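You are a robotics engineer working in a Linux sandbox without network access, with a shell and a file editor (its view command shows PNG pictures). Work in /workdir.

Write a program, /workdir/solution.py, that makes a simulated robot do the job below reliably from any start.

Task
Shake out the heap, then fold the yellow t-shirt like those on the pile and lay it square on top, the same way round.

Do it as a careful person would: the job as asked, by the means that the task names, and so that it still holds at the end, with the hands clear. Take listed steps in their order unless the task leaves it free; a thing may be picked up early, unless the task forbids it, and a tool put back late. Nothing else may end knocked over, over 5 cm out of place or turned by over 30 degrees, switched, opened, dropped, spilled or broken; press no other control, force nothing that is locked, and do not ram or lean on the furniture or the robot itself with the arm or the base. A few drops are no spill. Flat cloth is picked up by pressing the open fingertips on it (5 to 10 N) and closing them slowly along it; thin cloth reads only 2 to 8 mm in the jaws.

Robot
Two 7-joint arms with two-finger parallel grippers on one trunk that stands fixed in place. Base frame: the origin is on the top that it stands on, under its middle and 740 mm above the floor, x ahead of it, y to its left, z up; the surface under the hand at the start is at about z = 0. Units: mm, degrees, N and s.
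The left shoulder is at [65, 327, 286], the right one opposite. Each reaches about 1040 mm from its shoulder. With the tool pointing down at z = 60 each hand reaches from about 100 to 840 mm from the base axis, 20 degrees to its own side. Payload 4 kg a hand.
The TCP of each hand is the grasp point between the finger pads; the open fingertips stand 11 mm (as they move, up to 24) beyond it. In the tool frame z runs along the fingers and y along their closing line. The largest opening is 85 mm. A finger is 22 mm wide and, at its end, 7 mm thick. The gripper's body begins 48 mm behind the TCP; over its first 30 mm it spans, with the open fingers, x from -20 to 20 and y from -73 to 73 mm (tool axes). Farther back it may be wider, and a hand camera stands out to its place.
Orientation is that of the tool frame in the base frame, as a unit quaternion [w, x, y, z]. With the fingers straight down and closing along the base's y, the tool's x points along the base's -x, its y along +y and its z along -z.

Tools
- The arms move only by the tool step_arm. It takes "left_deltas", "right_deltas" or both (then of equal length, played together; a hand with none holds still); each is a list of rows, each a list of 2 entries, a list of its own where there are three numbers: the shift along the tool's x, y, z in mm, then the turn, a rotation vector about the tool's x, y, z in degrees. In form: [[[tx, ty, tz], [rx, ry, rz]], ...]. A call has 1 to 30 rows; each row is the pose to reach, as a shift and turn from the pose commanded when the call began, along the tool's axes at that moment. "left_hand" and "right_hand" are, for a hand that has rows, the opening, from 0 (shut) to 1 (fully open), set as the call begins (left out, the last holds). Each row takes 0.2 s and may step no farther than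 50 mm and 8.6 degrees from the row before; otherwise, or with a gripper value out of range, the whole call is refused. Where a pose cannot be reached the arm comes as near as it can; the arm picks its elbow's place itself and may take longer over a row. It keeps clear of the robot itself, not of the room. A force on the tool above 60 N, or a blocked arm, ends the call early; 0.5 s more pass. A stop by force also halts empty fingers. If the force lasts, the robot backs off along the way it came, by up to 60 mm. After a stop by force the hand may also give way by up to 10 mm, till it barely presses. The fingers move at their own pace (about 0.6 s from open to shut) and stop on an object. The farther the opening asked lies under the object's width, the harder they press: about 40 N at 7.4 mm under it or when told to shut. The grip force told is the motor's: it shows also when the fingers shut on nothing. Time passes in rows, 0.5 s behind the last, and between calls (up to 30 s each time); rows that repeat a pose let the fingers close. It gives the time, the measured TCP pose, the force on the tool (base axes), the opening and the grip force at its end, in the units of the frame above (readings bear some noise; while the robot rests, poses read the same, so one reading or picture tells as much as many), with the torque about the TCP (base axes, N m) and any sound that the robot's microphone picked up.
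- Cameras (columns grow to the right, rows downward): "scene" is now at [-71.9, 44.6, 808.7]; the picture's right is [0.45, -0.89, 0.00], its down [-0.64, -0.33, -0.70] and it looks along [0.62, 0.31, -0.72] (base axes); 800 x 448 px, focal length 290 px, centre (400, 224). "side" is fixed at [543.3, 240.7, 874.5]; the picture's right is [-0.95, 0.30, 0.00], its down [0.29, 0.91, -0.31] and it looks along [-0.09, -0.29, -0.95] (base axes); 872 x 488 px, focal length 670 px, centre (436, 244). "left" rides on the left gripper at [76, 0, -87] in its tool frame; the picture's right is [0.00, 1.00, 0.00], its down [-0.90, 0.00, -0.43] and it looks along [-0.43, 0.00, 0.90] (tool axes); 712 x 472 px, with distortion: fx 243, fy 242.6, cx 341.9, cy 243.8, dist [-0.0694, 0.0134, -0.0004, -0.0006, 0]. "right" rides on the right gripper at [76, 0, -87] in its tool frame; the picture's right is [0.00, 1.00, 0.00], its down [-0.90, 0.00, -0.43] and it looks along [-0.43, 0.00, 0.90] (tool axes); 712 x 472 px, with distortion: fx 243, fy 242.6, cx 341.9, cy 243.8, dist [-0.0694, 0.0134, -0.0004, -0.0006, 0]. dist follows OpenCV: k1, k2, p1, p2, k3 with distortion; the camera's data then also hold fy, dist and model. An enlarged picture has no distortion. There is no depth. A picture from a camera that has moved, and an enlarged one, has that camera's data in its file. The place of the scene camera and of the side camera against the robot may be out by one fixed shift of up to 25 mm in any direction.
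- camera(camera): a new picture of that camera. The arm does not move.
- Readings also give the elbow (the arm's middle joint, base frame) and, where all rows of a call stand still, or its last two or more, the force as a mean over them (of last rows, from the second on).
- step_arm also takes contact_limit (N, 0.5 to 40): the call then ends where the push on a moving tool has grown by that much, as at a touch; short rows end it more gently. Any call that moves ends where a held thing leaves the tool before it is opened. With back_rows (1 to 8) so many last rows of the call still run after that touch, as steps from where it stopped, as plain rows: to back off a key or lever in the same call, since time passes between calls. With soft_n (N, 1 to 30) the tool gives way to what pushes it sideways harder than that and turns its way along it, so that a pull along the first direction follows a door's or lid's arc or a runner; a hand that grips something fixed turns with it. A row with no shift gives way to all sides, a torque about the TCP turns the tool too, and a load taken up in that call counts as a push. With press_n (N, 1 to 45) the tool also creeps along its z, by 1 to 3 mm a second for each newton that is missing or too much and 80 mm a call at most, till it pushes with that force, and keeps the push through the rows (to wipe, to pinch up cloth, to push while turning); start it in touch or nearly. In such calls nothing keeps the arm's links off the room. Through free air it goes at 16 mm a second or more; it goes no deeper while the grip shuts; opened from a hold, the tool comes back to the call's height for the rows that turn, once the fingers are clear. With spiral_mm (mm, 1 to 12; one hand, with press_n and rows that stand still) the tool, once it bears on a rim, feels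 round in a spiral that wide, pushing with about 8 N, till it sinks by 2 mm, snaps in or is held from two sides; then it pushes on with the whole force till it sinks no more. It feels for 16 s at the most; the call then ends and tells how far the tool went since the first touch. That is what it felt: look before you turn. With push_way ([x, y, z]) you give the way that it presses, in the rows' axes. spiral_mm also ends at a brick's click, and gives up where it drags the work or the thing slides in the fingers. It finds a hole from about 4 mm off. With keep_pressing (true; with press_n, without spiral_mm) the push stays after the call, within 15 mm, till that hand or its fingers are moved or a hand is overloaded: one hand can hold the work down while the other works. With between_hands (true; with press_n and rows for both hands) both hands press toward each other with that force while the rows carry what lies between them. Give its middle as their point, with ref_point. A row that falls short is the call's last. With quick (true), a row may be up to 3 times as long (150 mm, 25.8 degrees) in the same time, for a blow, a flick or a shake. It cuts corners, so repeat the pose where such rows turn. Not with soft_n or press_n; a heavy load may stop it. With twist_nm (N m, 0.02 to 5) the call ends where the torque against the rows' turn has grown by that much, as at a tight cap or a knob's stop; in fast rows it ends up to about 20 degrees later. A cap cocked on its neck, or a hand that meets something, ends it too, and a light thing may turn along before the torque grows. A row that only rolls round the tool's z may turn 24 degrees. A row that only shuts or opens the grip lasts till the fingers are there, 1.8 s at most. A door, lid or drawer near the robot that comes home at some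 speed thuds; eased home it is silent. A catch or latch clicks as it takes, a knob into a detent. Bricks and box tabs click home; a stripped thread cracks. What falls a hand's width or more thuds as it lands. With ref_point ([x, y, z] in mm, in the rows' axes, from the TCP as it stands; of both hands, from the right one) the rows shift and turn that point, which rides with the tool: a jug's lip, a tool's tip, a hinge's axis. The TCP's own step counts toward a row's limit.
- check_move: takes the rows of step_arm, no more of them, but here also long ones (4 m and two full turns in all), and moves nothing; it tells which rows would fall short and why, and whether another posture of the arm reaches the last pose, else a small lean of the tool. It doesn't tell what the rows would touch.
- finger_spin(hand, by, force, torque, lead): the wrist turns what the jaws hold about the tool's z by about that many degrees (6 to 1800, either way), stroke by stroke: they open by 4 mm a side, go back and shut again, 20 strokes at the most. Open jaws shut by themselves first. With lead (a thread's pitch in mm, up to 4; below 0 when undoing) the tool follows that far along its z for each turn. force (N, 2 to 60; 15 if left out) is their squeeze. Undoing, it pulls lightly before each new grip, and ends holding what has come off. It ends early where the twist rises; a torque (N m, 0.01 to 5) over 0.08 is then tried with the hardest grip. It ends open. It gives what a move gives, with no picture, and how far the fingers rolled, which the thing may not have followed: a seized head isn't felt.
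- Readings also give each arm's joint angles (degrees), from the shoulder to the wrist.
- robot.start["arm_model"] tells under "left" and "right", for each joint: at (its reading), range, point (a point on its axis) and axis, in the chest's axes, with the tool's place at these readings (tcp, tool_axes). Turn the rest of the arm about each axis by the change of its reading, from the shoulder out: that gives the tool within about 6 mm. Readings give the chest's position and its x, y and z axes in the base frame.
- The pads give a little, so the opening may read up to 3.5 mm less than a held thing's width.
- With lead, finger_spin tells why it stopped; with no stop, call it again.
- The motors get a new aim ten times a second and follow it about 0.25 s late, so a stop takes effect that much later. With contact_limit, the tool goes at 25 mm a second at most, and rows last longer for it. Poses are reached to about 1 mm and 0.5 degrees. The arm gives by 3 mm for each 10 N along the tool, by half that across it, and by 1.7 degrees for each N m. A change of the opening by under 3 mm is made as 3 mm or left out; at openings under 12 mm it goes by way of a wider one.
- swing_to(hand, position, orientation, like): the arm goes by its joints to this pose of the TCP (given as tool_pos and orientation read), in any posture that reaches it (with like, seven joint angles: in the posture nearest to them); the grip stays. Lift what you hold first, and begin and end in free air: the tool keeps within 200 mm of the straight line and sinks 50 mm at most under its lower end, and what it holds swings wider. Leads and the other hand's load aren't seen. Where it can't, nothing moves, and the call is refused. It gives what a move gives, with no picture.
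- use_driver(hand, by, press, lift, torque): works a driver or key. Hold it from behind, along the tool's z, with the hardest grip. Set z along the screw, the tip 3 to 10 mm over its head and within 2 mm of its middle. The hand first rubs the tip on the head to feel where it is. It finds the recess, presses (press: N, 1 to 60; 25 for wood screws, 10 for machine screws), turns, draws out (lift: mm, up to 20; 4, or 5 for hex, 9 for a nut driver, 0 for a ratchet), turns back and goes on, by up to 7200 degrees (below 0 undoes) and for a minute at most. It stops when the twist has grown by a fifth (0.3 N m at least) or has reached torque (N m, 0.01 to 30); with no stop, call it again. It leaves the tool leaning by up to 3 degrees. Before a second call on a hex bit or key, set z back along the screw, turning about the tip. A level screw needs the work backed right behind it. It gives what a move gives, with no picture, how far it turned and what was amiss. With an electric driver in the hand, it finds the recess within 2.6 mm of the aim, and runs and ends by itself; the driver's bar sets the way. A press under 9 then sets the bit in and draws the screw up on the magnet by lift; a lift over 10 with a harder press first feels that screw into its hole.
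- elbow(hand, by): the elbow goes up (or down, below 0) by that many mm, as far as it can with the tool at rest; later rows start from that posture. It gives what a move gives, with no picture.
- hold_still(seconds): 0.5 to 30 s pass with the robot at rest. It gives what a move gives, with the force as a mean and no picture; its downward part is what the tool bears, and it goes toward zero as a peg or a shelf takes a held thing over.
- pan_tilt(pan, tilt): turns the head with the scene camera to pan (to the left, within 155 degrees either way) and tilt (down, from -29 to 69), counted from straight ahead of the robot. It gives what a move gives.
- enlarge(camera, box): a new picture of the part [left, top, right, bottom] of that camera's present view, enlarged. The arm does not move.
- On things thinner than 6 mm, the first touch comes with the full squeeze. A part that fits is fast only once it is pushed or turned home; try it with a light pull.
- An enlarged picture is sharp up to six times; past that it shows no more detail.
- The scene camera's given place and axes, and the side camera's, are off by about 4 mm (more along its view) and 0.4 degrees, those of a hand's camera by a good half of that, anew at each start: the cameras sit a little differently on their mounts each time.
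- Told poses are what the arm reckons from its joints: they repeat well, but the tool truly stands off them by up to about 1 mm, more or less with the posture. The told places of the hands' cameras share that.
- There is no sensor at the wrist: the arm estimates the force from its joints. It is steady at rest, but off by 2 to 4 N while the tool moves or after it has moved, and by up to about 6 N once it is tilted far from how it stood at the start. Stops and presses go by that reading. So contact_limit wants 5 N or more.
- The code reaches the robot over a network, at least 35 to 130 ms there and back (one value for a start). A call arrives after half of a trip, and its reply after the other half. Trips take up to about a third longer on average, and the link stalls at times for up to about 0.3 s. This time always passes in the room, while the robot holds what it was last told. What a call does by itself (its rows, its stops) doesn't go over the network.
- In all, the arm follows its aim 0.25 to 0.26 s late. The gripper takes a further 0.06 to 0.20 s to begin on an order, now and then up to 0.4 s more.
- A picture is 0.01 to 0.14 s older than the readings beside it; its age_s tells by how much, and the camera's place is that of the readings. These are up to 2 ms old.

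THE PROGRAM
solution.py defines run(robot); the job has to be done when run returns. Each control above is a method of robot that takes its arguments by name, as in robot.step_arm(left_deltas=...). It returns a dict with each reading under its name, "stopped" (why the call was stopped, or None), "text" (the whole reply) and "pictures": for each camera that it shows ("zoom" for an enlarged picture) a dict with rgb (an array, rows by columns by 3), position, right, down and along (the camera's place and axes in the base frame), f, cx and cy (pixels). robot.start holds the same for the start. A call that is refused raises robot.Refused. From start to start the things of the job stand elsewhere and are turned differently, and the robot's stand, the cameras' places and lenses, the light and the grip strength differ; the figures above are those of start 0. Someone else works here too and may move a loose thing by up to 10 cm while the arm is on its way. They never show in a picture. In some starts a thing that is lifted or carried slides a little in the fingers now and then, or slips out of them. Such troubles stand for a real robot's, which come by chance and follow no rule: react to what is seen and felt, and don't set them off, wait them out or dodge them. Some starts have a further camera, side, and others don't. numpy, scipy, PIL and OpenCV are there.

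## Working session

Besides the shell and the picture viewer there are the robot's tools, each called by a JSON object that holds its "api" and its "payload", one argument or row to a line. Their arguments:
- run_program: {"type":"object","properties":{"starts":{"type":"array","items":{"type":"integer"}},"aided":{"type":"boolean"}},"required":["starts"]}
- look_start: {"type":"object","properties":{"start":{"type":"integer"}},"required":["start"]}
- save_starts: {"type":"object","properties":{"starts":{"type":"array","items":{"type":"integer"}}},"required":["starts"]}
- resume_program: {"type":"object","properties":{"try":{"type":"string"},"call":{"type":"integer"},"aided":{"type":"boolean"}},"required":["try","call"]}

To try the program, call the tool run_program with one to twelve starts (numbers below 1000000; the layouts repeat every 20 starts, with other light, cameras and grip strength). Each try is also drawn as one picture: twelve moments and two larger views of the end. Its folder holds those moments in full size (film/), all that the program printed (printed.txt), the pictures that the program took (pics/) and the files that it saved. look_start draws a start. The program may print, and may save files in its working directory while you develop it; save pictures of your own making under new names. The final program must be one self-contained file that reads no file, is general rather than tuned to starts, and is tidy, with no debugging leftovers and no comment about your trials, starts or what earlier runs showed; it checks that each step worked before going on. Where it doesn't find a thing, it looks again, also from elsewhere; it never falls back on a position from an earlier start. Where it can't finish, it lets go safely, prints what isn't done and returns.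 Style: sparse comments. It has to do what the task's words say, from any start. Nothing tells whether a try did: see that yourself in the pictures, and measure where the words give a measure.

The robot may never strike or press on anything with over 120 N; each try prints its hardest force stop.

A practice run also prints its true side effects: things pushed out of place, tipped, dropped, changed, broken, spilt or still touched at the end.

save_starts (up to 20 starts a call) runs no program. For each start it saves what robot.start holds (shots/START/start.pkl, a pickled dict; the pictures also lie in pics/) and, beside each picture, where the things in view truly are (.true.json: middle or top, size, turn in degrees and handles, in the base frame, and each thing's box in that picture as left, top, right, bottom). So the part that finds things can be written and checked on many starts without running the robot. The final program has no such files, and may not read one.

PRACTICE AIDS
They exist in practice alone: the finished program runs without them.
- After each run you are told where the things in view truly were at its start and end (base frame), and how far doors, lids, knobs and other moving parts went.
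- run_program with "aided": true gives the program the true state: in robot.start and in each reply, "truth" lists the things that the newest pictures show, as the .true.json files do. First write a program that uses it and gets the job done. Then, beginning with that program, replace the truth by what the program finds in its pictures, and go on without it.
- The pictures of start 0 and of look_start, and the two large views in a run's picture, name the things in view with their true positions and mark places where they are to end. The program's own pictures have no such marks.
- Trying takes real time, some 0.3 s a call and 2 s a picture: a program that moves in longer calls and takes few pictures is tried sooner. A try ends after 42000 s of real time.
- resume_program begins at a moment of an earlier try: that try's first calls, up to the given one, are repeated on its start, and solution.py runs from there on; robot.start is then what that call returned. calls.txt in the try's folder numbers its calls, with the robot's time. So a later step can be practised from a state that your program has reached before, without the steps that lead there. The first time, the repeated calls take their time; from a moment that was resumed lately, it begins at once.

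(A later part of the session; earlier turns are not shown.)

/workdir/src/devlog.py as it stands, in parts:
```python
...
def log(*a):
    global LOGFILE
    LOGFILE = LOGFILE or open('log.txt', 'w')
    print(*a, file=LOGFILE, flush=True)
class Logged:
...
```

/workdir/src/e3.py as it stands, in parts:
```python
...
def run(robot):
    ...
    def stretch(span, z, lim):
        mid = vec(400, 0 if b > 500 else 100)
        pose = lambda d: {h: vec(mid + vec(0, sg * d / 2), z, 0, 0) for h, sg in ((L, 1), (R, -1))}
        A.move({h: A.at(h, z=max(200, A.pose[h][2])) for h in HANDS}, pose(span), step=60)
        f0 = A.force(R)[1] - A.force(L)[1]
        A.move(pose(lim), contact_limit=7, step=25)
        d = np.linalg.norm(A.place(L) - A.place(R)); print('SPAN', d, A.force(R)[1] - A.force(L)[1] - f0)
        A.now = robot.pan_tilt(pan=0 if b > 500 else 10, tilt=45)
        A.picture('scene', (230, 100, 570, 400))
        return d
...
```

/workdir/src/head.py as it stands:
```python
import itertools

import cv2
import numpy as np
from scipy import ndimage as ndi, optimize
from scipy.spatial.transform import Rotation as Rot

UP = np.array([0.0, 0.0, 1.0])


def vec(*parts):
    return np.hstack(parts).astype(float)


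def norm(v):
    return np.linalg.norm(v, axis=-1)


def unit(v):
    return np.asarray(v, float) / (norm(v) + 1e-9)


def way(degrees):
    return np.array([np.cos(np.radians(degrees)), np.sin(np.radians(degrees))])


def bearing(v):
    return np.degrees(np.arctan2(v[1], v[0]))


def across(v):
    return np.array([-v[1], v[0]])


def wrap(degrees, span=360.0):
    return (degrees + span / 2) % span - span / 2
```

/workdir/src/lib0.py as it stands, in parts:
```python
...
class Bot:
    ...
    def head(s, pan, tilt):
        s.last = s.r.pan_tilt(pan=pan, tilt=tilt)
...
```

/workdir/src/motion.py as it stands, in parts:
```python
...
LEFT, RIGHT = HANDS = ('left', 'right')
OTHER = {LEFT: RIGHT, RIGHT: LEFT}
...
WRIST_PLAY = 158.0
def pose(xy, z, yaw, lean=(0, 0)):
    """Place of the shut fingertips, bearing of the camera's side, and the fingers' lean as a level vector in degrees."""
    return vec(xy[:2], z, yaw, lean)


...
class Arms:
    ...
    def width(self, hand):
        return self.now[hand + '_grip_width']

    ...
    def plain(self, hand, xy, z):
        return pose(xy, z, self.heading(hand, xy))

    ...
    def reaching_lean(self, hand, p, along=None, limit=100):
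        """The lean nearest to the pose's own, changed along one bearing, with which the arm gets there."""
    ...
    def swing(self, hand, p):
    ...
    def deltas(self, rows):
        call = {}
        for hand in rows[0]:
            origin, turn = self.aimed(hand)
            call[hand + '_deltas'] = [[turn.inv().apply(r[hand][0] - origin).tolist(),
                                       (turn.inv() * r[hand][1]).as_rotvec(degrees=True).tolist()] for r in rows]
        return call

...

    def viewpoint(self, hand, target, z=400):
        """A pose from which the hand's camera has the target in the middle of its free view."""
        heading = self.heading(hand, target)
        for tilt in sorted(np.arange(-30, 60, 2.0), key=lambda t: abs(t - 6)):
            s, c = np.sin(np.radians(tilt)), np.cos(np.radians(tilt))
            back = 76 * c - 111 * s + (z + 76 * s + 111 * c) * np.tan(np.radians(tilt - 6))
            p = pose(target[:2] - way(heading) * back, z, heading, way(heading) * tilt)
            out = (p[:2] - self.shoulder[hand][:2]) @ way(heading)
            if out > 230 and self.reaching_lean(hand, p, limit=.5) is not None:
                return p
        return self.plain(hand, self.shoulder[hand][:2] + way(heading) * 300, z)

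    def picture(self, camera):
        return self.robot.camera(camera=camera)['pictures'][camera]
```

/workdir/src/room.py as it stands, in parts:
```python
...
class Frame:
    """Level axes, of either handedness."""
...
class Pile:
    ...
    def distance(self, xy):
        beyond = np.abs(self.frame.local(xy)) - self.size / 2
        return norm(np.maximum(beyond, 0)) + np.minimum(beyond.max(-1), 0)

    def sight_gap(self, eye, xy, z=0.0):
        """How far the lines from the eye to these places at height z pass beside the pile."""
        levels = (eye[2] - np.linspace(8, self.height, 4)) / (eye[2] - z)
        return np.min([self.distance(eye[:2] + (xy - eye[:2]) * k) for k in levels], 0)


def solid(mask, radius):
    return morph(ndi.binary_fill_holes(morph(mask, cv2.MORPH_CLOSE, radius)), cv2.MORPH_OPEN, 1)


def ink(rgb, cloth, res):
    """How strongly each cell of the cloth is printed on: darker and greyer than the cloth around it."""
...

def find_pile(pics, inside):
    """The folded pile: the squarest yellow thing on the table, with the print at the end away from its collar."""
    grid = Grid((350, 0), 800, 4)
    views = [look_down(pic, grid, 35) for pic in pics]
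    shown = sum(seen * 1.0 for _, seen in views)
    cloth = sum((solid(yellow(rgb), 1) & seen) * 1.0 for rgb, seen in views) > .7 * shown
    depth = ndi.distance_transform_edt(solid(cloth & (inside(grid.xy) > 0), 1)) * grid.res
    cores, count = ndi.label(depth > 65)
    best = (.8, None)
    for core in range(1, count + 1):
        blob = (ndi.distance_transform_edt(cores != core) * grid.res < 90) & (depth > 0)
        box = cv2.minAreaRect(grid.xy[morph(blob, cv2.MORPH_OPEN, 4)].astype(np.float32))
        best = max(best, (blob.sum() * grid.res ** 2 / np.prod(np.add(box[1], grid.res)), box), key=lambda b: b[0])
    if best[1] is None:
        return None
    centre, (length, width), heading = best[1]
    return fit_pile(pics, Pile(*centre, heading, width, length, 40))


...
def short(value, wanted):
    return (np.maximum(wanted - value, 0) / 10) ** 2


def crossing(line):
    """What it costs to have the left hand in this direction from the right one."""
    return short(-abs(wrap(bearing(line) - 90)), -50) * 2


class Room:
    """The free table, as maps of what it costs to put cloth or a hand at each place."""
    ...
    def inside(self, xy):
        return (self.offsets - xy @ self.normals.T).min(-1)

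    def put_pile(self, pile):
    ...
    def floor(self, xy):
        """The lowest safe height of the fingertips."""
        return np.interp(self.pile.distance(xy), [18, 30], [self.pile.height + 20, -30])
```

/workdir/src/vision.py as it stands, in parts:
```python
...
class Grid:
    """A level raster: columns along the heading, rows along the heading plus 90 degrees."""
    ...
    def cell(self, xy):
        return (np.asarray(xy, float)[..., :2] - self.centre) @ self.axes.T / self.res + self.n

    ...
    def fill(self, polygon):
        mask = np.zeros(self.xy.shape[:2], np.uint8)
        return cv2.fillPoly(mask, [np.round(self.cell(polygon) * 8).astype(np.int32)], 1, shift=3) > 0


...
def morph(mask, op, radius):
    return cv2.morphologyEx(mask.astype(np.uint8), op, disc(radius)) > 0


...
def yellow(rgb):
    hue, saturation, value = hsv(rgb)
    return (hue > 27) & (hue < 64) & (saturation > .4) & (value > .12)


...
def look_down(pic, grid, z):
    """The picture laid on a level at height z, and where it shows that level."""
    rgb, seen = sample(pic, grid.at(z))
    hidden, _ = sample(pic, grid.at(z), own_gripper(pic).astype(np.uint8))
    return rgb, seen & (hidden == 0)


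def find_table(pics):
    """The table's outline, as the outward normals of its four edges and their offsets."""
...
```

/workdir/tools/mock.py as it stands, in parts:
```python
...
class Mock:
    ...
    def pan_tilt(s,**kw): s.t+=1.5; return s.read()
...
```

```bash
cd /workdir && cat > src/shirt.py <<'E'
# ---------------------------------------------------------------- the shirt

# The flat shirt: x from its middle line, y from the hem to the collar.
HEM, CUFF, SLEEVE_TOP = vec(172, 0), vec(258, 327), vec(212, 395)
HALF = np.array([HEM, (175, 288), (211, 277), CUFF, SLEEVE_TOP, (160, 428), (62, 468)])
OUTLINE = np.vstack([HALF, (0, 454), HALF[::-1] * [-1, 1]])
LENGTH = OUTLINE[:, 1].max()
SHEET = Grid((0, LENGTH / 2), 420, 3)
FROM_EDGE = SHEET.res * (ndi.distance_transform_edt(~SHEET.fill(OUTLINE)) - ndi.distance_transform_edt(SHEET.fill(OUTLINE)))


class Sight:
    """The hands' pictures merged into one view of the cloth from above, at height z."""

    def __init__(self, pics, room, centre, z, half=440):
        self.grid = grid = Grid(centre, half, 2.5)
        slant, cloth, self.ink = np.full(grid.xy.shape[:2], np.inf), False, 0
        for pic in pics:
            eye = vec(pic['position'])
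            rgb, seen = look_down(pic, grid, z)
            angle = norm(grid.xy - eye[:2]) / eye[2]
            take = seen & (angle < slant) & (room.pile.sight_gap(eye, grid.xy, z) > 12)
            found = solid(yellow(rgb), 1)
            slant, cloth = np.where(take, angle, slant), np.where(take, found, cloth)
            self.ink = np.where(take, ink(rgb, found, grid.res), self.ink)
        self.known = np.isfinite(slant) & (room.inside(grid.xy) > 0)
        parts, _ = ndi.label(morph(cloth & self.known, cv2.MORPH_OPEN, 2))
        areas = np.bincount(parts.ravel()) * grid.res ** 2
        areas[0] = 0
        self.cloth = cloth & self.known & morph(areas[parts] > max(1200, areas.max() / 8), cv2.MORPH_DILATE, 4)
        self.points = grid.xy[self.cloth]
        self.rim = grid.xy[self.cloth & morph(self.known & ~self.cloth, cv2.MORPH_DILATE, 1)]

    def read(self, image, xy):
        column, row = np.moveaxis(self.grid.cell(xy), -1, 0)
        return ndi.map_coordinates(image.astype(np.float32), np.atleast_1d(row, column), order=0)

    def corner(self, near, outward, radius=45):
        """The cloth's outermost point near a place, if bare table or the table's edge lies beyond it."""
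        points = self.points[norm(self.points - near) < radius]
        if len(points) < 20:
            return None
        reach = points @ outward
        tip = points[reach > reach.max() - 2].mean(0)
        return None if self.read(self.cloth, tip + outward * 8)[0] else tip

    def border(self, frame, axis, side, first, last):
        """One straight border in the frame: its place at both ends of the stretch, and how far cloth sticks out of it."""
        local = frame.local(self.points)
        stations = np.arange(first, last + 1, 8.0)
        slices = [local[np.abs(local[:, 1 - axis] - s) < 4, axis] * side for s in stations]
        if any(len(s) == 0 for s in slices):
            raise Lost('the shirt does not lie where it was laid')
        reach = np.array([s.max() + self.grid.res / 2 for s in slices])
        line = np.polyval(stats.theilslopes(reach, stations, method='joint')[:2], stations)
        return side * line[[0, -1]], (reach - line).max()


class Lost(Exception):
    pass


class Shirt:
    """Explains a sight as the shirt, doubled over along the line between two grips and laid down behind that line."""

    def __init__(self, sight, lay, span):
        self.sight, self.lay = sight, lay
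        raster = Grid((240, 0), 390, 6)
        places = lay.origin + raster.xy @ lay.axes
        known, cloth = sight.read(sight.known, places) > 0, sight.read(sight.cloth, places) > 0

        def overlap(grips, shift):
            layer = self.material(grips).local(OUTLINE)
            move = self.moved(shift)
            model = raster.fill(move.origin + layer @ move.axes) | raster.fill(move.origin + layer * [-1, 1] @ move.axes)
            model &= known & (raster.xy @ move.x > move.origin @ move.x - 12)
            return np.count_nonzero(model & cloth) / (np.count_nonzero(model | cloth) + 1)

        def refine(grips):
            shift, best = np.zeros(3), overlap(grips, np.zeros(3))
            for step in (12, 12, 12, 6, 6):
                for change in np.vstack([np.eye(3), -np.eye(3)]) * [step, step, step / 5]:
                    score = overlap(grips, shift + change)
                    if score > best:
                        shift, best = shift + change, score
            return best, grips, shift

        ring = cv2.findContours((FROM_EDGE < -18).astype(np.uint8), cv2.RETR_EXTERNAL, cv2.CHAIN_APPROX_NONE)[0][0]
        ring = SHEET.place(ring[::8, 0])
        pairs = [(a, b) for a in ring[ring[:, 0] >= 0] for b in ring if abs(norm(a - b) - span + 12) < 36]
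        pairs = sorted(pairs, key=lambda grips: -overlap(grips, np.zeros(3)))[:4] or [(ring[0], ring[len(ring) // 2])]
        self.fit, self.grips, self.shift = max(map(refine, pairs), key=lambda r: r[0])

    @staticmethod
    def material(grips):
        line = unit(grips[1] - grips[0])
        return Frame((grips[0] + grips[1]) / 2, across(line), line)

    @staticmethod
    def moved(shift):
        return Frame(shift[:2], way(shift[2]), way(shift[2] + 90))

    def place(self, point):
        x, y = self.material(self.grips).local(point)
        return self.lay(*self.moved(self.shift)(abs(x), y))

    def corner(self, point, side):
        """Where that corner of the shirt shows, or None."""
        point = point * [side, 1]
        inward = vec(-side, 1) if point[1] == 0 else vec(-side, 0)
        outward = unit(self.place(point) - self.place(point + inward * 45))
        return self.sight.corner(self.place(point), outward)

    def spread_out(self):
        """The shirt's own frame if it lies open and flat, else None."""
        middle = vec(0, LENGTH / 2)
        x, y = (unit(self.place(middle + step) - self.place(middle)) for step in np.eye(2))
        rim = self.sight.rim[::3]
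        if len(rim) < 60 or abs(x @ y) > .1:
            return None
        side = np.sign(x @ across(y))

        def frame(p):
            return Frame(p[:2] - way(p[2]) * middle[1], side * across(way(p[2])), way(p[2]))

        def misfit(p):
            return ndi.map_coordinates(FROM_EDGE, SHEET.cell(frame(p).local(rim)).T[::-1], order=1, mode='nearest')

        best = optimize.least_squares(misfit, vec(self.place(middle), bearing(y)), loss='cauchy', f_scale=8, max_nfev=30).x
        local = frame(best).local(rim)
        body = (local[:, 1] < 250) | (np.abs(local[:, 0]) < 150)
        inner = frame(best).origin + SHEET.xy[(FROM_EDGE < -12) & (np.abs(SHEET.xy[..., 0]) < 160)] @ frame(best).axes
        shown = self.sight.read(self.sight.known, inner)
        covered = self.sight.read(self.sight.cloth, inner).sum() / (shown.sum() + 1)
        true_edge = np.mean(np.abs(misfit(best)[body]) < 20)
        log('   flat', round(shown.mean(), 2), round(covered, 2), round(true_edge, 2))  #DEV
        return frame(best) if shown.mean() > .7 and covered > .92 and true_edge > .72 else None


def print_shows(sight, frame, y):
    """Whether the print lies about this place on the frame's middle line."""
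    local = frame.local(sight.points)
    patch = (np.abs(local[:, 0]) < 65) & (np.abs(local[:, 1] - y) < 65)
    log('   ink', round(sight.ink[sight.cloth][patch].mean(), 3))  #DEV
    return patch.any() and sight.ink[sight.cloth][patch].mean() > .03


E
cat > src/job.py <<'E'
# ---------------------------------------------------------------- the job

OPENING = 38.0  # of the jaws, for a pinch
RIM = 3.0  # cloth left under the outer fingertip at an edge
BITE = RIM + OPENING


class Folder:
    def __init__(self, robot):
        self.arms = Arms(robot)
        self.room = None
        self.gripping = set()

    # ---- looking

    def survey(self):
        arms = self.arms
        for hand in HANDS:
            arms.swing(hand, arms.plain(hand, arms.shoulder[hand][:2] + (270, 0), 420))
        arms.now = arms.robot.pan_tilt(pan=0, tilt=55)
        pics = [arms.picture('scene')]
        for x, y in ((330, 300), (640, 200), (400, 520), (450, 130)):
            arms.move({LEFT: arms.viewpoint(LEFT, vec(x, y), 450), RIGHT: arms.viewpoint(RIGHT, vec(x, -y), 450)}, step=100)
            pics += [arms.picture(hand) for hand in HANDS]
            if len(pics) >= 5:
                self.room = Room(find_table(pics), arms)
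                pile = find_pile(pics, self.room.inside)
                if pile is not None:
                    self.note_pile(pile)
                    return pics
        raise Stuck('the pile was not found')

    def note_pile(self, pile):
        """Also plans where to fold: which hand takes the collar end, and the shirt's frame for either way of laying it."""
        self.room.put_pile(pile)
        self.width = pile.size[0] + 8
        self.handed = np.sign(across(pile.frame.y)[1])
        plans = {hand: [self.bench(hand, side) for side in (1, -1)] for hand in HANDS}
        self.collar_hand = min(HANDS, key=lambda hand: min(cost for cost, _ in plans[hand]))
        self.benches = dict(zip((1, -1), plans[self.collar_hand]))
        log('pile', pile.frame.origin, round(bearing(pile.frame.y)), pile.size, pile.height, 'collar hand', self.collar_hand, [(round(c, 1), f and f.origin, f and round(bearing(f.y))) for c, f in self.benches.values()])  #DEV

    def bench(self, top, side):
        hem, half = OTHER[top], self.width / 2
        needs = [('flat', x, y, 1) for x in (-half, half) for y in (0, 150, 300, 440)]
        needs += [('lie', x, y, 1) for x, y in ((172, 150), CUFF, (0, LENGTH), (-170, 0))]
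        needs += [(('pinch', hem), 155, 15, 1), (('pinch', top), 188, 380, 1), (('low', hem), -135, 15, 1), (('low', top), -175, 380, 1),
                  (('high', hem), 310, 15, 1), (('high', top), 310, 380, 1)]
        for hand, sign in ((LEFT, 1), (RIGHT, -1)):
            x = -sign * self.handed * side * 85
            needs += [(('pinch', hand), x, 435, 1), (('pinch', hand), x * 1.1, 25, 1)]
        return self.room.place(needs, lambda x, y: crossing(y if top == LEFT else -y) + crossing(-self.handed * across(y)), [side])

    def view(self, centre, line=vec(0, 1), apart=130):
        line = line * np.sign(line[1] + 1e-6)
        self.arms.move({h: self.arms.viewpoint(h, centre + line * apart * s) for h, s in zip(HANDS, (1, -1))},
                       step=100, grip={h: 85 for h in HANDS})
        return [self.arms.picture(hand) for hand in HANDS]

    def look(self, centre, line, z=3):
        pics = self.view(centre, line)
        self.watch_pile(pics)
        sight = Sight(pics, self.room, centre, z)
        dump(sight)  #DEV
        if len(sight.points) < 1500:
            raise Lost('the shirt is not where it was laid')
        return sight

    def watch_pile(self, pics):
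        """Finds the pile anew if bare table shows where it stood."""
        pile = self.room.pile
        grid = Grid(pile.frame.origin, 170, 4)
        top = pile.distance(grid.xy) < -12
        views = [look_down(pic, grid, pile.height) for pic in pics]
        bare = [(top & seen & ~solid(yellow(rgb), 1)).sum() / top.sum() for rgb, seen in views if seen[top].mean() > .6]
        if bare and min(bare) > .06:
            self.measure_pile()

    def measure_pile(self):
        """Looks at the pile from straight above and from beside."""
        arms, old = self.arms, self.room.pile
        near = min(HANDS, key=lambda h: norm(old.frame.origin - self.room.bases[h]))
        arms.move({OTHER[near]: self.rest(OTHER[near])}, step=100)
        pics = []
        for aside in (-110, 110):
            target = old.frame.origin + aside * way(arms.heading(near, old.frame.origin) + 90)
            arms.move({near: arms.viewpoint(near, target, 340)}, step=100, grip={near: 85})
            pics.append(arms.picture(near))
        self.watch = None
        pile = find_pile(pics, self.room.inside, old)
        if pile is not None and np.abs(pile.size - old.size).max() < 25:
            if norm(pile.frame.origin - old.frame.origin) > 20:
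                self.note_pile(pile)
            self.room.pile = pile
        log('pile now', pile and (pile.frame.origin, round(bearing(pile.frame.y), 1), pile.size, pile.height))  #DEV

    # ---- gripping

    def rest(self, hand):
        return self.arms.plain(hand, self.room.bases[hand] + way(30 if hand == LEFT else -30) * 300, 380)

    def go(self, *ways, **options):
        """A move that keeps above the pile and makes sure that the cloth is still held."""
        arms, fine, at = self.arms, [], dict(self.arms.pose)
        for goal in ways:
            path = [{h: at[h] + (p - at[h]) * k for h, p in goal.items()} for k in np.linspace(0, 1, 13)[1:]]
            low = [w for w in path if any(p[2] < self.room.floor(p[:2]) for p in w.values())]
            fine += [{h: pose(p, max(p[2], self.room.floor(p[:2])), p[3], p[4:]) for h, p in w.items()} for w in low[::2] + [goal]]
            at.update(goal)
        arrived = arms.move(*fine, **options)
        held = {h for h in self.gripping if arms.width(h) > 1}
        if held != self.gripping:
            self.gripping = held
            raise Lost('the cloth slipped out')
        if not arrived and 'contact_limit' not in options:
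            raise Lost('a hand did not get there')

    def stance(self, hand, xy, closing, turn=0.0, later=None):
        """The pose for a pinch with both fingertips level; it leaves the wrist room to turn on the way to a later place."""
        arms = self.arms
        heading = arms.heading(hand, xy)
        then = heading if later is None else arms.heading(hand, later)
        yaws = heading + wrap(closing + vec(90, -90) - heading)
        yaw = min(yaws, key=lambda y: max(abs(y - heading) + 10, abs(y + turn - then)))
        yaw = np.clip(yaw, heading - WRIST_PLAY, heading + WRIST_PLAY)
        for share in np.linspace(0, 1, 7):
            p = pose(xy, 0, yaw + share * wrap(heading - yaw, 180))
            lean = arms.reaching_lean(hand, p, along=p[3], limit=14 + 36 * share)
            if lean is not None:
                return pose(xy, 0, p[3], lean)
        return pose(xy, 0, heading)

    def pinch(self, spots, inward=None, thickness=3.0, opening=OPENING, still=False):
        """Presses the open fingertips on the cloth and shuts them; a hand that misses tries farther inward.

        With still, the inner fingertip keeps its place, so that the cloth is not dragged.
        """
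        arms = self.arms
        for attempt in range(3):
            above = {h: pose(p, 85 + thickness, p[3], p[4:]) for h, p in spots.items()}
            over = {h: pose(p, max(p[2], .6 * arms.pose[h][2]), p[3], p[4:]) for h, p in above.items()}
            self.go(over, step=100, grip={h: opening for h in spots})
            if min(self.room.pile.distance(p[:2]) for p in spots.values()) < 50:
                self.go({h: arms.at(h, z=self.room.pile.height + 25) for h in spots})
                self.go({h: arms.at(h, z=thickness + 1) for h in spots}, contact_limit=10)
            else:
                self.go({h: arms.at(h, z=thickness + 14) for h in spots}, {h: arms.at(h, z=thickness + 1) for h in spots})
            arms.move(*[{h: arms.at(h) for h in spots}] * 2, press_n=7)
            sweep = {h: inward[h] * opening / 2 * still for h in spots}
            arms.move(*[{h: arms.at(h, p[:2] + sweep[h] * k, arms.tip(h)[2]) for h, p in spots.items()} for k in (.1, .5, 1)],
                      press_n=7, grip={h: 0 for h in spots})
            arms.move({h: arms.at(h, z=arms.tip(h)[2] + 6) for h in spots})
            self.gripping |= {h for h in spots if arms.width(h) > 1}
            spots = {h: pose(p[:2] + inward[h] * 10, 0, p[3], p[4:]) for h, p in spots.items() if h not in self.gripping}
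            if not spots:
                return
            self.go({h: arms.at(h, z=60) for h in spots})
        raise Lost('the cloth could not be pinched')

    def release(self, hands=HANDS, slide=None, opening=36):
        """Opens the jaws; a slide then unrolls the edge that they held."""
        arms = self.arms
        self.gripping -= set(hands)
        arms.move(grip={h: opening for h in hands})
        slid = {h: arms.at(h, arms.pose[h][:2] + (0 if slide is None else slide), arms.pose[h][2] + 3) for h in hands}
        arms.move(slid, {h: pose(p, p[2] + 90, p[3], p[4:]) for h, p in slid.items()})

    # ---- from a heap to an open shirt

    def search(self):
        """The loose shirt anywhere on the table."""
        for x, y in ((480, 0), (480, 330), (400, -380), (680, 0), (250, 0)):
            pics = self.view(vec(x, y), apart=170)
            self.watch_pile(pics)
            sight = Sight(pics, self.room, (x, y), 15, 560)
            if len(sight.points) > 1000:
                return self.look(sight.points.mean(0), vec(0, 1), 10)
        raise Stuck('the shirt is not on the table')

    def handier(self, xy):
        return min(HANDS, key=lambda h: self.room.cost(('low', h), xy) + 3 * (h == LEFT))

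    def take_heap(self, xy):
        """Feels for the top of the heap; tells which hand holds it, if any."""
        arms, hand = self.arms, self.handier(xy)
        self.go({hand: arms.viewpoint(hand, xy, 330), OTHER[hand]: self.rest(OTHER[hand])}, step=100)
        sight = Sight([arms.picture(hand)], self.room, xy, 35, 300)
        if len(sight.points) < 1000:
            return None
        xy = sight.points.mean(0)
        self.go({hand: arms.plain(hand, xy, 170)}, step=100)
        for z in (62, 30):
            self.go({hand: arms.plain(hand, xy, z)}, grip={hand: 60})
            arms.move(grip={hand: 0})
            arms.move({hand: arms.at(hand, z=z + 40)})
            if arms.width(hand) > 1:
                self.gripping.add(hand)
                return hand
            arms.move(grip={hand: 60})
        self.release([hand])
        return None

    def take_corner(self, sight, corners=()):
        """Pinches one of these corners, or else the end that sticks out most; tells whether it was an end."""
        middle = sight.points.mean(0)
        ends = [(c, 6) for c in corners] + [(sight.points[np.argmax(sight.points @ way(a))], 0) for a in range(0, 360, 15)]
        options = []
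        for tip, trust in ends:
            near = sight.points[norm(sight.points - tip) < 45]
            inward = unit(near.mean(0) - tip)
            blunt = len(near) * sight.grid.res ** 2 / 300 + 30 * (1 - sight.read(sight.known, tip - inward * 10)[0])
            options += [(self.room.cost(('pinch', h), tip + inward * 22) + blunt - trust - norm(tip - middle) / 40, h, tip, inward) for h in HANDS]
        cost, hand, tip, inward = min(options, key=lambda o: o[0])
        spot = tip + inward * 22
        if cost > 15:
            depth = ndi.distance_transform_edt(sight.cloth)[sight.cloth] * sight.grid.res
            costs = {h: self.room.cost(('pinch', h), sight.points) + short(depth, 35) for h in HANDS}
            hand = min(HANDS, key=lambda h: costs[h].min())
            spot = sight.points[costs[hand].argmin()]
        self.go({OTHER[hand]: self.rest(OTHER[hand])}, step=100)
        self.pinch({hand: self.stance(hand, spot, bearing(inward) + 90)}, {hand: inward}, thickness=8, opening=50)
        return cost <= 15

    def take_tail(self, top):
        """Lifts the shirt to this height and draws it out on the table; the other hand pinches the end that hung lowest."""
        arms, room, (hand,) = self.arms, self.room, self.gripping
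        free, low = OTHER[hand], top * .27
        travel = top - low + 20
        needs = [(('high', hand), 0, 0, 1), (('low', hand), 0, travel, .5), (('pinch', free), 0, 50, 1), (('pinch', free), 0, 160, 1)]
        needs += [('flat', x, y, .3) for x in (-110, 110) for y in (30, travel / 2, travel)]
        _, line = room.place(needs, lambda x, y: crossing(y if hand == LEFT else -y), [1])
        yaw = self.stance(hand, line(0, 0), bearing(line.x), later=line(0, travel))[3]
        self.go({hand: arms.at(hand, z=max(arms.pose[hand][2], top * .45)), free: self.rest(free)},
                {hand: pose(line(0, 0), top, yaw)}, step=70, grip={free: 85})
        self.go({hand: pose(line(0, travel), low, yaw)})
        self.go({free: arms.viewpoint(free, line(0, 70), 260)}, step=100)
        sight = Sight([arms.picture(free)], room, line(0, 100), 6, 300)
        dump(sight)  #DEV
        points = sight.points[line.local(sight.points)[:, 1] < travel - 150]
        if len(points) < 100:
            raise Lost('no end of the shirt lies within reach')
        tip = points[np.argmax(norm(points - line(0, travel)))]
        inward = unit(points[norm(points - tip) < 45].mean(0) - tip)
        spot = tip + inward * 22
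        if room.cost(('pinch', free), spot) > 25:
            raise Lost('no end of the shirt lies within reach')
        self.pinch({free: self.stance(free, spot, bearing(line.x))}, {free: inward}, thickness=5, opening=50)
        return free

    def span(self):
        return norm(self.arms.pose[LEFT][:3] - self.arms.pose[RIGHT][:3])

    def line(self):
        return unit(self.arms.pose[LEFT][:2] - self.arms.pose[RIGHT][:2])

    def pair(self, centre, z, span, line=None):
        """Poses of both hands on a level line; they turn with it."""
        line = self.line() if line is None else line
        turn = wrap(bearing(line) - bearing(self.line()))
        return {h: pose(centre + s * line * span / 2, z, self.arms.pose[h][3] + turn) for h, s in zip(HANDS, (1, -1))}

    def hang(self, centre, z, line):
        """Lifts the shirt by both hands, draws it taut and shakes it out; gives the span between the hands."""
        arms, span = self.arms, self.span() - 20
        start = (arms.pose[LEFT][:2] + arms.pose[RIGHT][:2]) / 2
        between = unit(self.line() + line)
        self.go(self.pair((start + centre) / 2, z * .7, span, between), self.pair(centre, z, span, line), step=70)
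        for _ in range(2):
            before = span
            self.go(self.pair(centre, z, 620), step=25, contact_limit=7)
            span = self.span() - 14
            if _ and span < before + 25:
                break
            flick = across(line)
            ups, downs = self.pair(centre + flick * 45, z + 55, span - 25), self.pair(centre - flick * 45, z - 15, span - 25)
            self.go(ups, downs, downs, ups, ups, downs, downs, ups, ups, self.pair(centre, z, span - 15), step=140)
        log('span', round(span))  #DEV
        return span

    def lay(self, frame, grips, far):
        """Draws the hanging shirt down along the frame's -x, so that it trails flat as far as x = far."""
        turn = wrap(bearing(frame(*grips[LEFT]) - frame(*grips[RIGHT])) - bearing(self.line()))
        yaws = {h: self.arms.pose[h][3] + turn for h in HANDS}
        self.go({h: pose(frame(far + 70, y), far - x + 30, yaws[h]) for h, (x, y) in grips.items()}, step=70)
        self.go({h: pose(frame(x + 25, y), 22, yaws[h]) for h, (x, y) in grips.items()},
                {h: pose(frame(x, y), 10, yaws[h]) for h, (x, y) in grips.items()})

    def spread(self, frame, depth):
        """Shakes the shirt out, lays it down in the frame and tells how it lies."""
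        span = self.hang(frame(depth * .5, 0), depth + 60, frame.y)
        self.lay(frame, {LEFT: (0, span / 2), RIGHT: (0, -span / 2)}, depth)
        self.release(slide=-frame.x * 25)
        line = frame.y if depth < span else frame.x
        shirt = Shirt(self.look(frame(depth * .5, 0), line), frame, span)
        log('shirt fit', round(shirt.fit, 2), shirt.grips, shirt.shift)  #DEV
        return shirt

    def spread_by_ends(self):
        needs = [('lie', x, y, 1) for x, y in ((0, -260), (0, 0), (0, 260), (160, -172), (160, 172), (330, 0))]
        for hand, s in zip(HANDS, (1, -1)):
            needs += [(('low', hand), 0, s * 250, 1), (('high', hand), 400, s * 250, 1), (('pinch', hand), 305, s * 155, 1),
                      (('pinch', hand), 10, s * 235, .05), ('flat', 335, s * 175, .5)]
        return self.spread(self.room.place(needs, lambda x, y: crossing(y))[1], 335)

    def spread_by_hem(self, corners, body):
        """Takes both hem corners, given by hand, and lays the shirt so that one of its sides can be taken next."""
        top, plans = self.collar_hand, []
        for s in (1, -1):
            needs = [('lie', x, y, 1) for x in (-20, 200, 400) for y in (-172, 172)] + [('lie', 440, 0, 3), ('lie', 290, -s * 250, .3)]
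            needs += [(('pinch', OTHER[top]), 0, s * 155, 1), (('pinch', top), 355, s * 200, 1)]
            for hand, t in zip(HANDS, (1, -1)):
                needs += [(('low', hand), 0, t * 155, 1), (('high', hand), 500, t * 155, 1)]
            plans.append(self.room.place(needs, lambda x, y: crossing(y) + crossing(x if top == LEFT else -x)))
        frame = min(plans, key=lambda plan: plan[0])[1]
        line = unit(corners[LEFT] - corners[RIGHT])
        inward = across(line) * np.sign(across(line) @ (body - corners[LEFT]))
        turn = wrap(bearing(frame.y) - bearing(line))
        spots = {h: self.stance(h, corners[h] - s * line * 17 + inward * (RIM + OPENING / 2), bearing(inward), turn, frame(0, s * 155))
                 for h, s in zip(HANDS, (1, -1))}
        self.pinch(spots, {h: unit(inward - s * line) for h, s in zip(HANDS, (1, -1))})
        return self.spread(frame, LENGTH - 30)

    # ---- folding

    def sleeve_grip(self, sight, frame, side):
        """The place (x, y) on the upper edge of a sleeve that is best for folding it in, and its cost."""
        local = frame.local(sight.points) * [side, 1]
        options = []
        for y in (360, 372, 384, 396, 408):
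            row = local[np.abs(local[:, 1] - y) < 5, 0]
            if len(row) and row.max() > 150:
                x = min(row.max(), 245)
                cost = self.room.cost(('pinch', self.collar_hand), frame(side * (x - BITE / 2), y))
                options.append((cost + abs(y - 384) / 20 + short(x, 205) / 4, vec(side * x, y)))
        return min(options, key=lambda o: o[0], default=(np.inf, None))

    def side_grips(self, sight, frame, side):
        """Where the two hands take one side of the shirt, as points on its edge, and the cost of that."""
        cost, sleeve = self.sleeve_grip(sight, frame, side)
        hem = sight.corner(frame(side * HEM[0], 0), unit(frame.x * side - frame.y))
        if hem is None or sleeve is None:
            return np.inf, None
        hem = frame.local(hem) + (0, 16)
        cost += self.room.cost(('pinch', OTHER[self.collar_hand]), frame(*hem) - frame.x * side * BITE / 2)
        cost += crossing(frame.y if self.collar_hand == LEFT else -frame.y)
        return cost, {self.collar_hand: sleeve, OTHER[self.collar_hand]: hem}

    def take_edge(self, frame, grips, inward, turn=0.0, later=None, thickness=3.0):
        spots = {h: self.stance(h, frame(*g) + inward * (RIM + OPENING / 2), bearing(inward), turn, later and later[h]) for h, g in grips.items()}
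        self.pinch(spots, {h: inward for h in HANDS}, thickness, still=True)

    def turn_over(self, crease, inward, height):
        """Carries the held edge in an arc over the crease, a point on which is given, and lets it go."""
        arms = self.arms
        flap = {h: (crease - arms.pose[h][:2]) @ inward for h in HANDS}
        arc = [{h: arms.at(h, arms.pose[h][:2] + inward * flap[h] * (1 - np.cos(a)), height + .75 * flap[h] * np.sin(a)) for h in HANDS}
               for a in np.radians([35, 70, 110, 145, 180])]
        self.go(*arc, step=40)
        self.release(slide=inward * 40)

    def fold_first_side(self, sight, frame):
        """Takes the flat shirt by one side, lays it face down on the bench and folds that side in; None if no side can be taken."""
        face_up = print_shows(sight, frame, 290)
        options = []
        for side in (1, -1):
            cost, grips = self.side_grips(sight, frame, side)
            bench_cost, bench = self.benches[np.sign(-side * frame.x @ across(frame.y)) * (-1 if face_up else 1)]
            options.append((cost + bench_cost, cost, side, grips, bench))
        log('sides', face_up, [np.round(o[:2], 1).tolist() for o in options])  #DEV
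        _, cost, side, grips, bench = min(options, key=lambda o: o[0])
        if cost > 30:
            return None
        held = {h: vec(BITE - abs(x), y) for h, (x, y) in grips.items()}
        self.take_edge(frame, grips, -side * frame.x, wrap(bearing(bench.y) - bearing(frame.y)), {h: bench(*held[h]) for h in HANDS})
        self.hang(bench(60, 200), 450, unit(bench(*held[LEFT]) - bench(*held[RIGHT])))
        self.lay(bench, held, CUFF[0])
        self.turn_over(bench(-self.width / 2, 0), bench.x, 10)
        return bench

    def fold_second_side(self, frame):
        sight = self.look(frame(50, LENGTH / 2), frame.y, 5)
        fold, bulge = sight.border(frame, 0, -1, 30, 400)
        seam, _ = sight.border(frame, 0, 1, 30, 250)
        y = unit(frame(fold[1], 400) - frame(fold[0], 30))
        x = across(y) * np.sign(across(y) @ frame.x)
        frame = Frame(frame(fold[0], 30) + x * self.width / 2 - y * 30, x, y)
        frame.origin = frame(0, sight.border(frame, 1, -1, -70, 130)[0].mean())
        seam, _ = sight.border(frame, 0, 1, 30, 250)
        length = frame.local(sight.points)[:, 1].max()
        log('after fold 1: fold', fold, 'bulge', round(bulge), 'seam', seam, 'length', round(length))  #DEV
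        if print_shows(sight, frame, 290) or bulge > 14 or np.abs(seam - HEM[0]).max() > 28 or abs(length - LENGTH) > 35:
            raise Lost('the first side is not folded straight')
        cost, grips = self.side_grips(sight, frame, 1)
        if cost > 40:
            raise Lost('the second side cannot be taken')
        self.take_edge(frame, grips, -frame.x)
        self.turn_over(frame(self.width / 2, 0), -frame.x, 10)
        return frame

    def rectangle(self, sight, frame, length):
        """The folded shirt's own frame, with y = 0 at its lower end, its size, and how far it is from square."""
        for _ in range(2):
            (left, bulge_left), (right, bulge_right) = (sight.border(frame, 0, side, 35, length - 55) for side in (-1, 1))
            middle = (left + right) / 2
            y = unit(frame(middle[1], length - 55) - frame(middle[0], 35))
            frame = Frame(frame(middle[0], 35) - y * 35, across(y) * np.sign(across(y) @ frame.x), y)
            end, bulge_end = sight.border(frame, 1, -1, -70, 70)
            frame.origin = frame(0, end.mean())
        size = vec((right - left).mean(), np.percentile(frame.local(sight.points)[:, 1], 99.7))
        log('   rectangle', left, right, end, size, np.array([bulge_left, bulge_right, bulge_end]))  #DEV
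        return frame, size, max(bulge_left, bulge_right, bulge_end, abs(np.diff(right - left)[0]) / 2)

    def fold_in_half(self, frame):
        """Carries the shoulders over to the hem; gives the packet's frame, with y from the crease to the collar."""
        sight = self.look(frame(0, LENGTH / 2), frame.y, 7)
        frame, size, crooked = self.rectangle(sight, frame, LENGTH)
        if abs(size[0] - self.width) > 22 or abs(size[1] - LENGTH) > 35 or crooked > 18:
            raise Lost('the sides are not folded straight')
        local, grips = frame.local(sight.points), {}
        for hand, s in zip(HANDS, (1, -1)):
            x = s * np.sign(frame.x[1]) * (size[0] / 2 - 24)
            grips[hand] = vec(x, local[np.abs(local[:, 0] - x) < 6, 1].max())
        self.take_edge(frame, grips, -frame.y, later={h: frame(grips[h][0], 40) for h in HANDS}, thickness=8)
        self.turn_over(frame(0, size[1] / 2), -frame.y, 20)
        return Frame(frame(0, size[1] / 2), frame.x, -frame.y)

    def stack(self, frame):
        """Takes the packet by the corners of its collar end and trails it down on the pile."""
        arms = self.arms
        sight = self.look(frame(0, LENGTH / 4), frame.x, 12)
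        frame, size, crooked = self.rectangle(sight, frame, LENGTH / 2)
        if np.abs(size - (self.width, self.room.pile.size[1] + 8)).max() > 25 or crooked > 18 or not print_shows(sight, frame, 60):
            raise Lost('the shirt is not folded square')
        self.measure_pile()
        pile = self.room.pile
        sides = {LEFT: self.handed, RIGHT: -self.handed}
        back, half = PINCH_BACK, size[0] / 2 - RIM - OPENING / 2
        turn = wrap(bearing(pile.frame.y) - bearing(frame.y))
        starts = {h: frame(0, size[1] - back) + s * across(frame.y) * half for h, s in sides.items()}
        goal = pile.frame(0, size[1] / 2 - back)
        ends = {h: goal + s * across(pile.frame.y) * half for h, s in sides.items()}
        spots = {h: self.stance(h, starts[h], bearing(frame.x), turn, ends[h]) for h in HANDS}
        self.go({h: self.arms.viewpoint(h, frame(0, size[1] / 2) + s * across(frame.y) * 130, 300) for h, s in sides.items()}, step=100)
        self.pinch(spots, {h: -s * across(frame.y) for h, s in sides.items()}, thickness=12, still=True)
        depth, span = size[1] - back, self.span()
        high = pile.height + depth + 30
        self.go(self.pair(frame(0, depth * .6), depth * .7, span), self.pair(frame(0, depth * .4), high, span))
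        arms.picture('scene')  #DEV
        here, there = frame(0, depth * .4), goal - pile.frame.y * (depth + 25)
        carry = [self.pair(here + (there - here) * k, high, span, way(bearing(self.line()) + turn * k)) for k in np.linspace(0, 1, 7)[1:]]
        down = [self.pair(goal - pile.frame.y * d, pile.height + z, span, way(bearing(self.line()) + turn)) for d, z in ((20, 36), (0, 20))]
        far = max(HANDS, key=lambda h: norm(ends[h] - self.room.bases[h]))
        for tilt in (0, 20, 35, 45, 55):
            for w, share in zip(carry + down, [*np.linspace(0, .7, 7)[1:], 1, 1]):
                w[far][4:] = pile.frame.y * tilt * share
            if arms.can(*carry, *down):
                break
        self.go(*carry)
        self.go(*down, step=30)
        self.release(opening=40)
        self.go({h: self.rest(h) for h in HANDS}, step=100)
        self.measure_pile()  #DEV

    # ---- the whole job

    def take_ends(self, sight=None, corners=()):
        """Gets two far ends of the shirt into the hands, from whatever state."""
        if len(self.gripping) == 2:
            self.release([LEFT])
        at_end = bool(self.gripping)
        if not self.gripping:
            at_end = self.take_corner(sight or self.search(), corners)
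        if not at_end:
            self.release([OTHER[self.take_tail(420)]])
        self.take_tail(620)

    def open_up(self, shirt):
        """The next way to lay the shirt down, from the way it lies."""
        sight = shirt.sight
        hems = [shirt.corner(HEM, side) for side in (1, -1)] if shirt.fit > .7 else []
        hems = [c for c in hems if c is not None]
        if len(hems) == 2 and norm(hems[0] - hems[1]) > 200:
            inner = [c + unit(sight.points.mean(0) - c) * 25 for c in hems]
            costs = [self.room.cost(('pinch', LEFT), inner[i]) + self.room.cost(('pinch', RIGHT), inner[1 - i])
                     + crossing(hems[i] - hems[1 - i]) / 2 for i in (0, 1)]
            log('hems', hems, np.round(costs, 1).tolist())  #DEV
            i = int(np.argmin(costs))
            if costs[i] < 40:
                return self.spread_by_hem({LEFT: hems[i], RIGHT: hems[1 - i]}, shirt.place(vec(0, 120)))
        cuffs = [shirt.corner(CUFF, side) for side in (1, -1)] if shirt.fit > .7 else []
        self.take_ends(sight, [c for c in cuffs if c is not None] + hems)
        return self.spread_by_ends()

    def work(self):
        pics = self.survey()
        heap = Sight(pics[1:], self.room, (450, 0), 35, 700).points
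        shirt = None
        for attempt in range(TRIES):
            try:
                if attempt == 0 and len(heap) > 1000 and self.take_heap(heap.mean(0)):
                    self.release([OTHER[self.take_tail(400)]])
                if shirt is None:
                    self.take_ends()
                    shirt = self.spread_by_ends()
                    continue
                frame = shirt.spread_out()
                frame = frame and self.fold_first_side(shirt.sight, frame)
                if frame is None:
                    shirt = self.open_up(shirt)
                    continue
                self.stack(self.fold_in_half(self.fold_second_side(frame)))
                return
            except Lost as trouble:
                log('LOST', trouble)  #DEV
                if self.arms.now['time'] > GIVE_UP: break  #DEV
                shirt = None
        raise Stuck('the shirt is not folded and stacked')


class Stuck(Exception):
    pass


TRIES, PINCH_BACK, GIVE_UP = 12, 40, 150


def run(robot):
    robot = Logged(robot)  #DEV
    folder = Folder(robot)
    try:
        folder.work()
    except Stuck as trouble:
        print('Not done:', trouble)
E
python - <<'E'
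s=open('/workdir/src/head.py').read().replace('ndi, optimize','ndi, optimize, stats'); open('/workdir/src/head.py','w').write(s)
s=open('/workdir/src/motion.py').read()
s=s.replace('''    def viewpoint(''','''    def can(self, *ways):
        rows, _ = self.rows(ways, 140, 24)
        return 'short' not in self.robot.check_move(**self.deltas(rows[:30]))['text']

    def viewpoint(''')
open('/workdir/src/motion.py','w').write(s)
s=open('/workdir/src/room.py').read()
s=s.replace('def find_pile(pics, inside):','def find_pile(pics, inside, old=None):').replace("    grid = Grid((350, 0), 800, 4)\n    views","    grid = Grid((350, 0), 800, 4) if old is None else Grid(old.frame.origin, 280, 4)\n    views").replace("width, length, 40))","width, length, 40 if old is None else old.height))")
open('/workdir/src/room.py','w').write(s)
s=open('/workdir/src/devlog.py').read()
s+='''DUMPS = [0]
def dump(sight):
    im = np.dstack([sight.known * 90 + sight.ink * 160, sight.known * 90 + sight.cloth * 120 - sight.ink * 200, sight.known * 90 + sight.cloth * 160 - sight.ink * 200]).clip(0, 255).astype(np.uint8)
    DUMPS[0] += 1; cv2.imwrite(f'sight{DUMPS[0]:02d}.png', np.ascontiguousarray(im[::-1, ::-1].transpose(1, 0, 2))); log('   sight', DUMPS[0], sight.grid.centre)
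'''
open('/workdir/src/devlog.py','w').write(s)
E
cat > build.sh <<'E'
#!/bin/sh
# dev build by default; "final" strips the #DEV lines
cd /workdir/src
if [ "$1" = final ]; then cat head.py vision.py motion.py room.py shirt.py job.py | grep -v '#DEV' > ../solution.py
else cat head.py devlog.py vision.py motion.py room.py shirt.py job.py > ../solution.py; fi
E
chmod +x build.sh; ./build.sh
```

```text
(no output)
```

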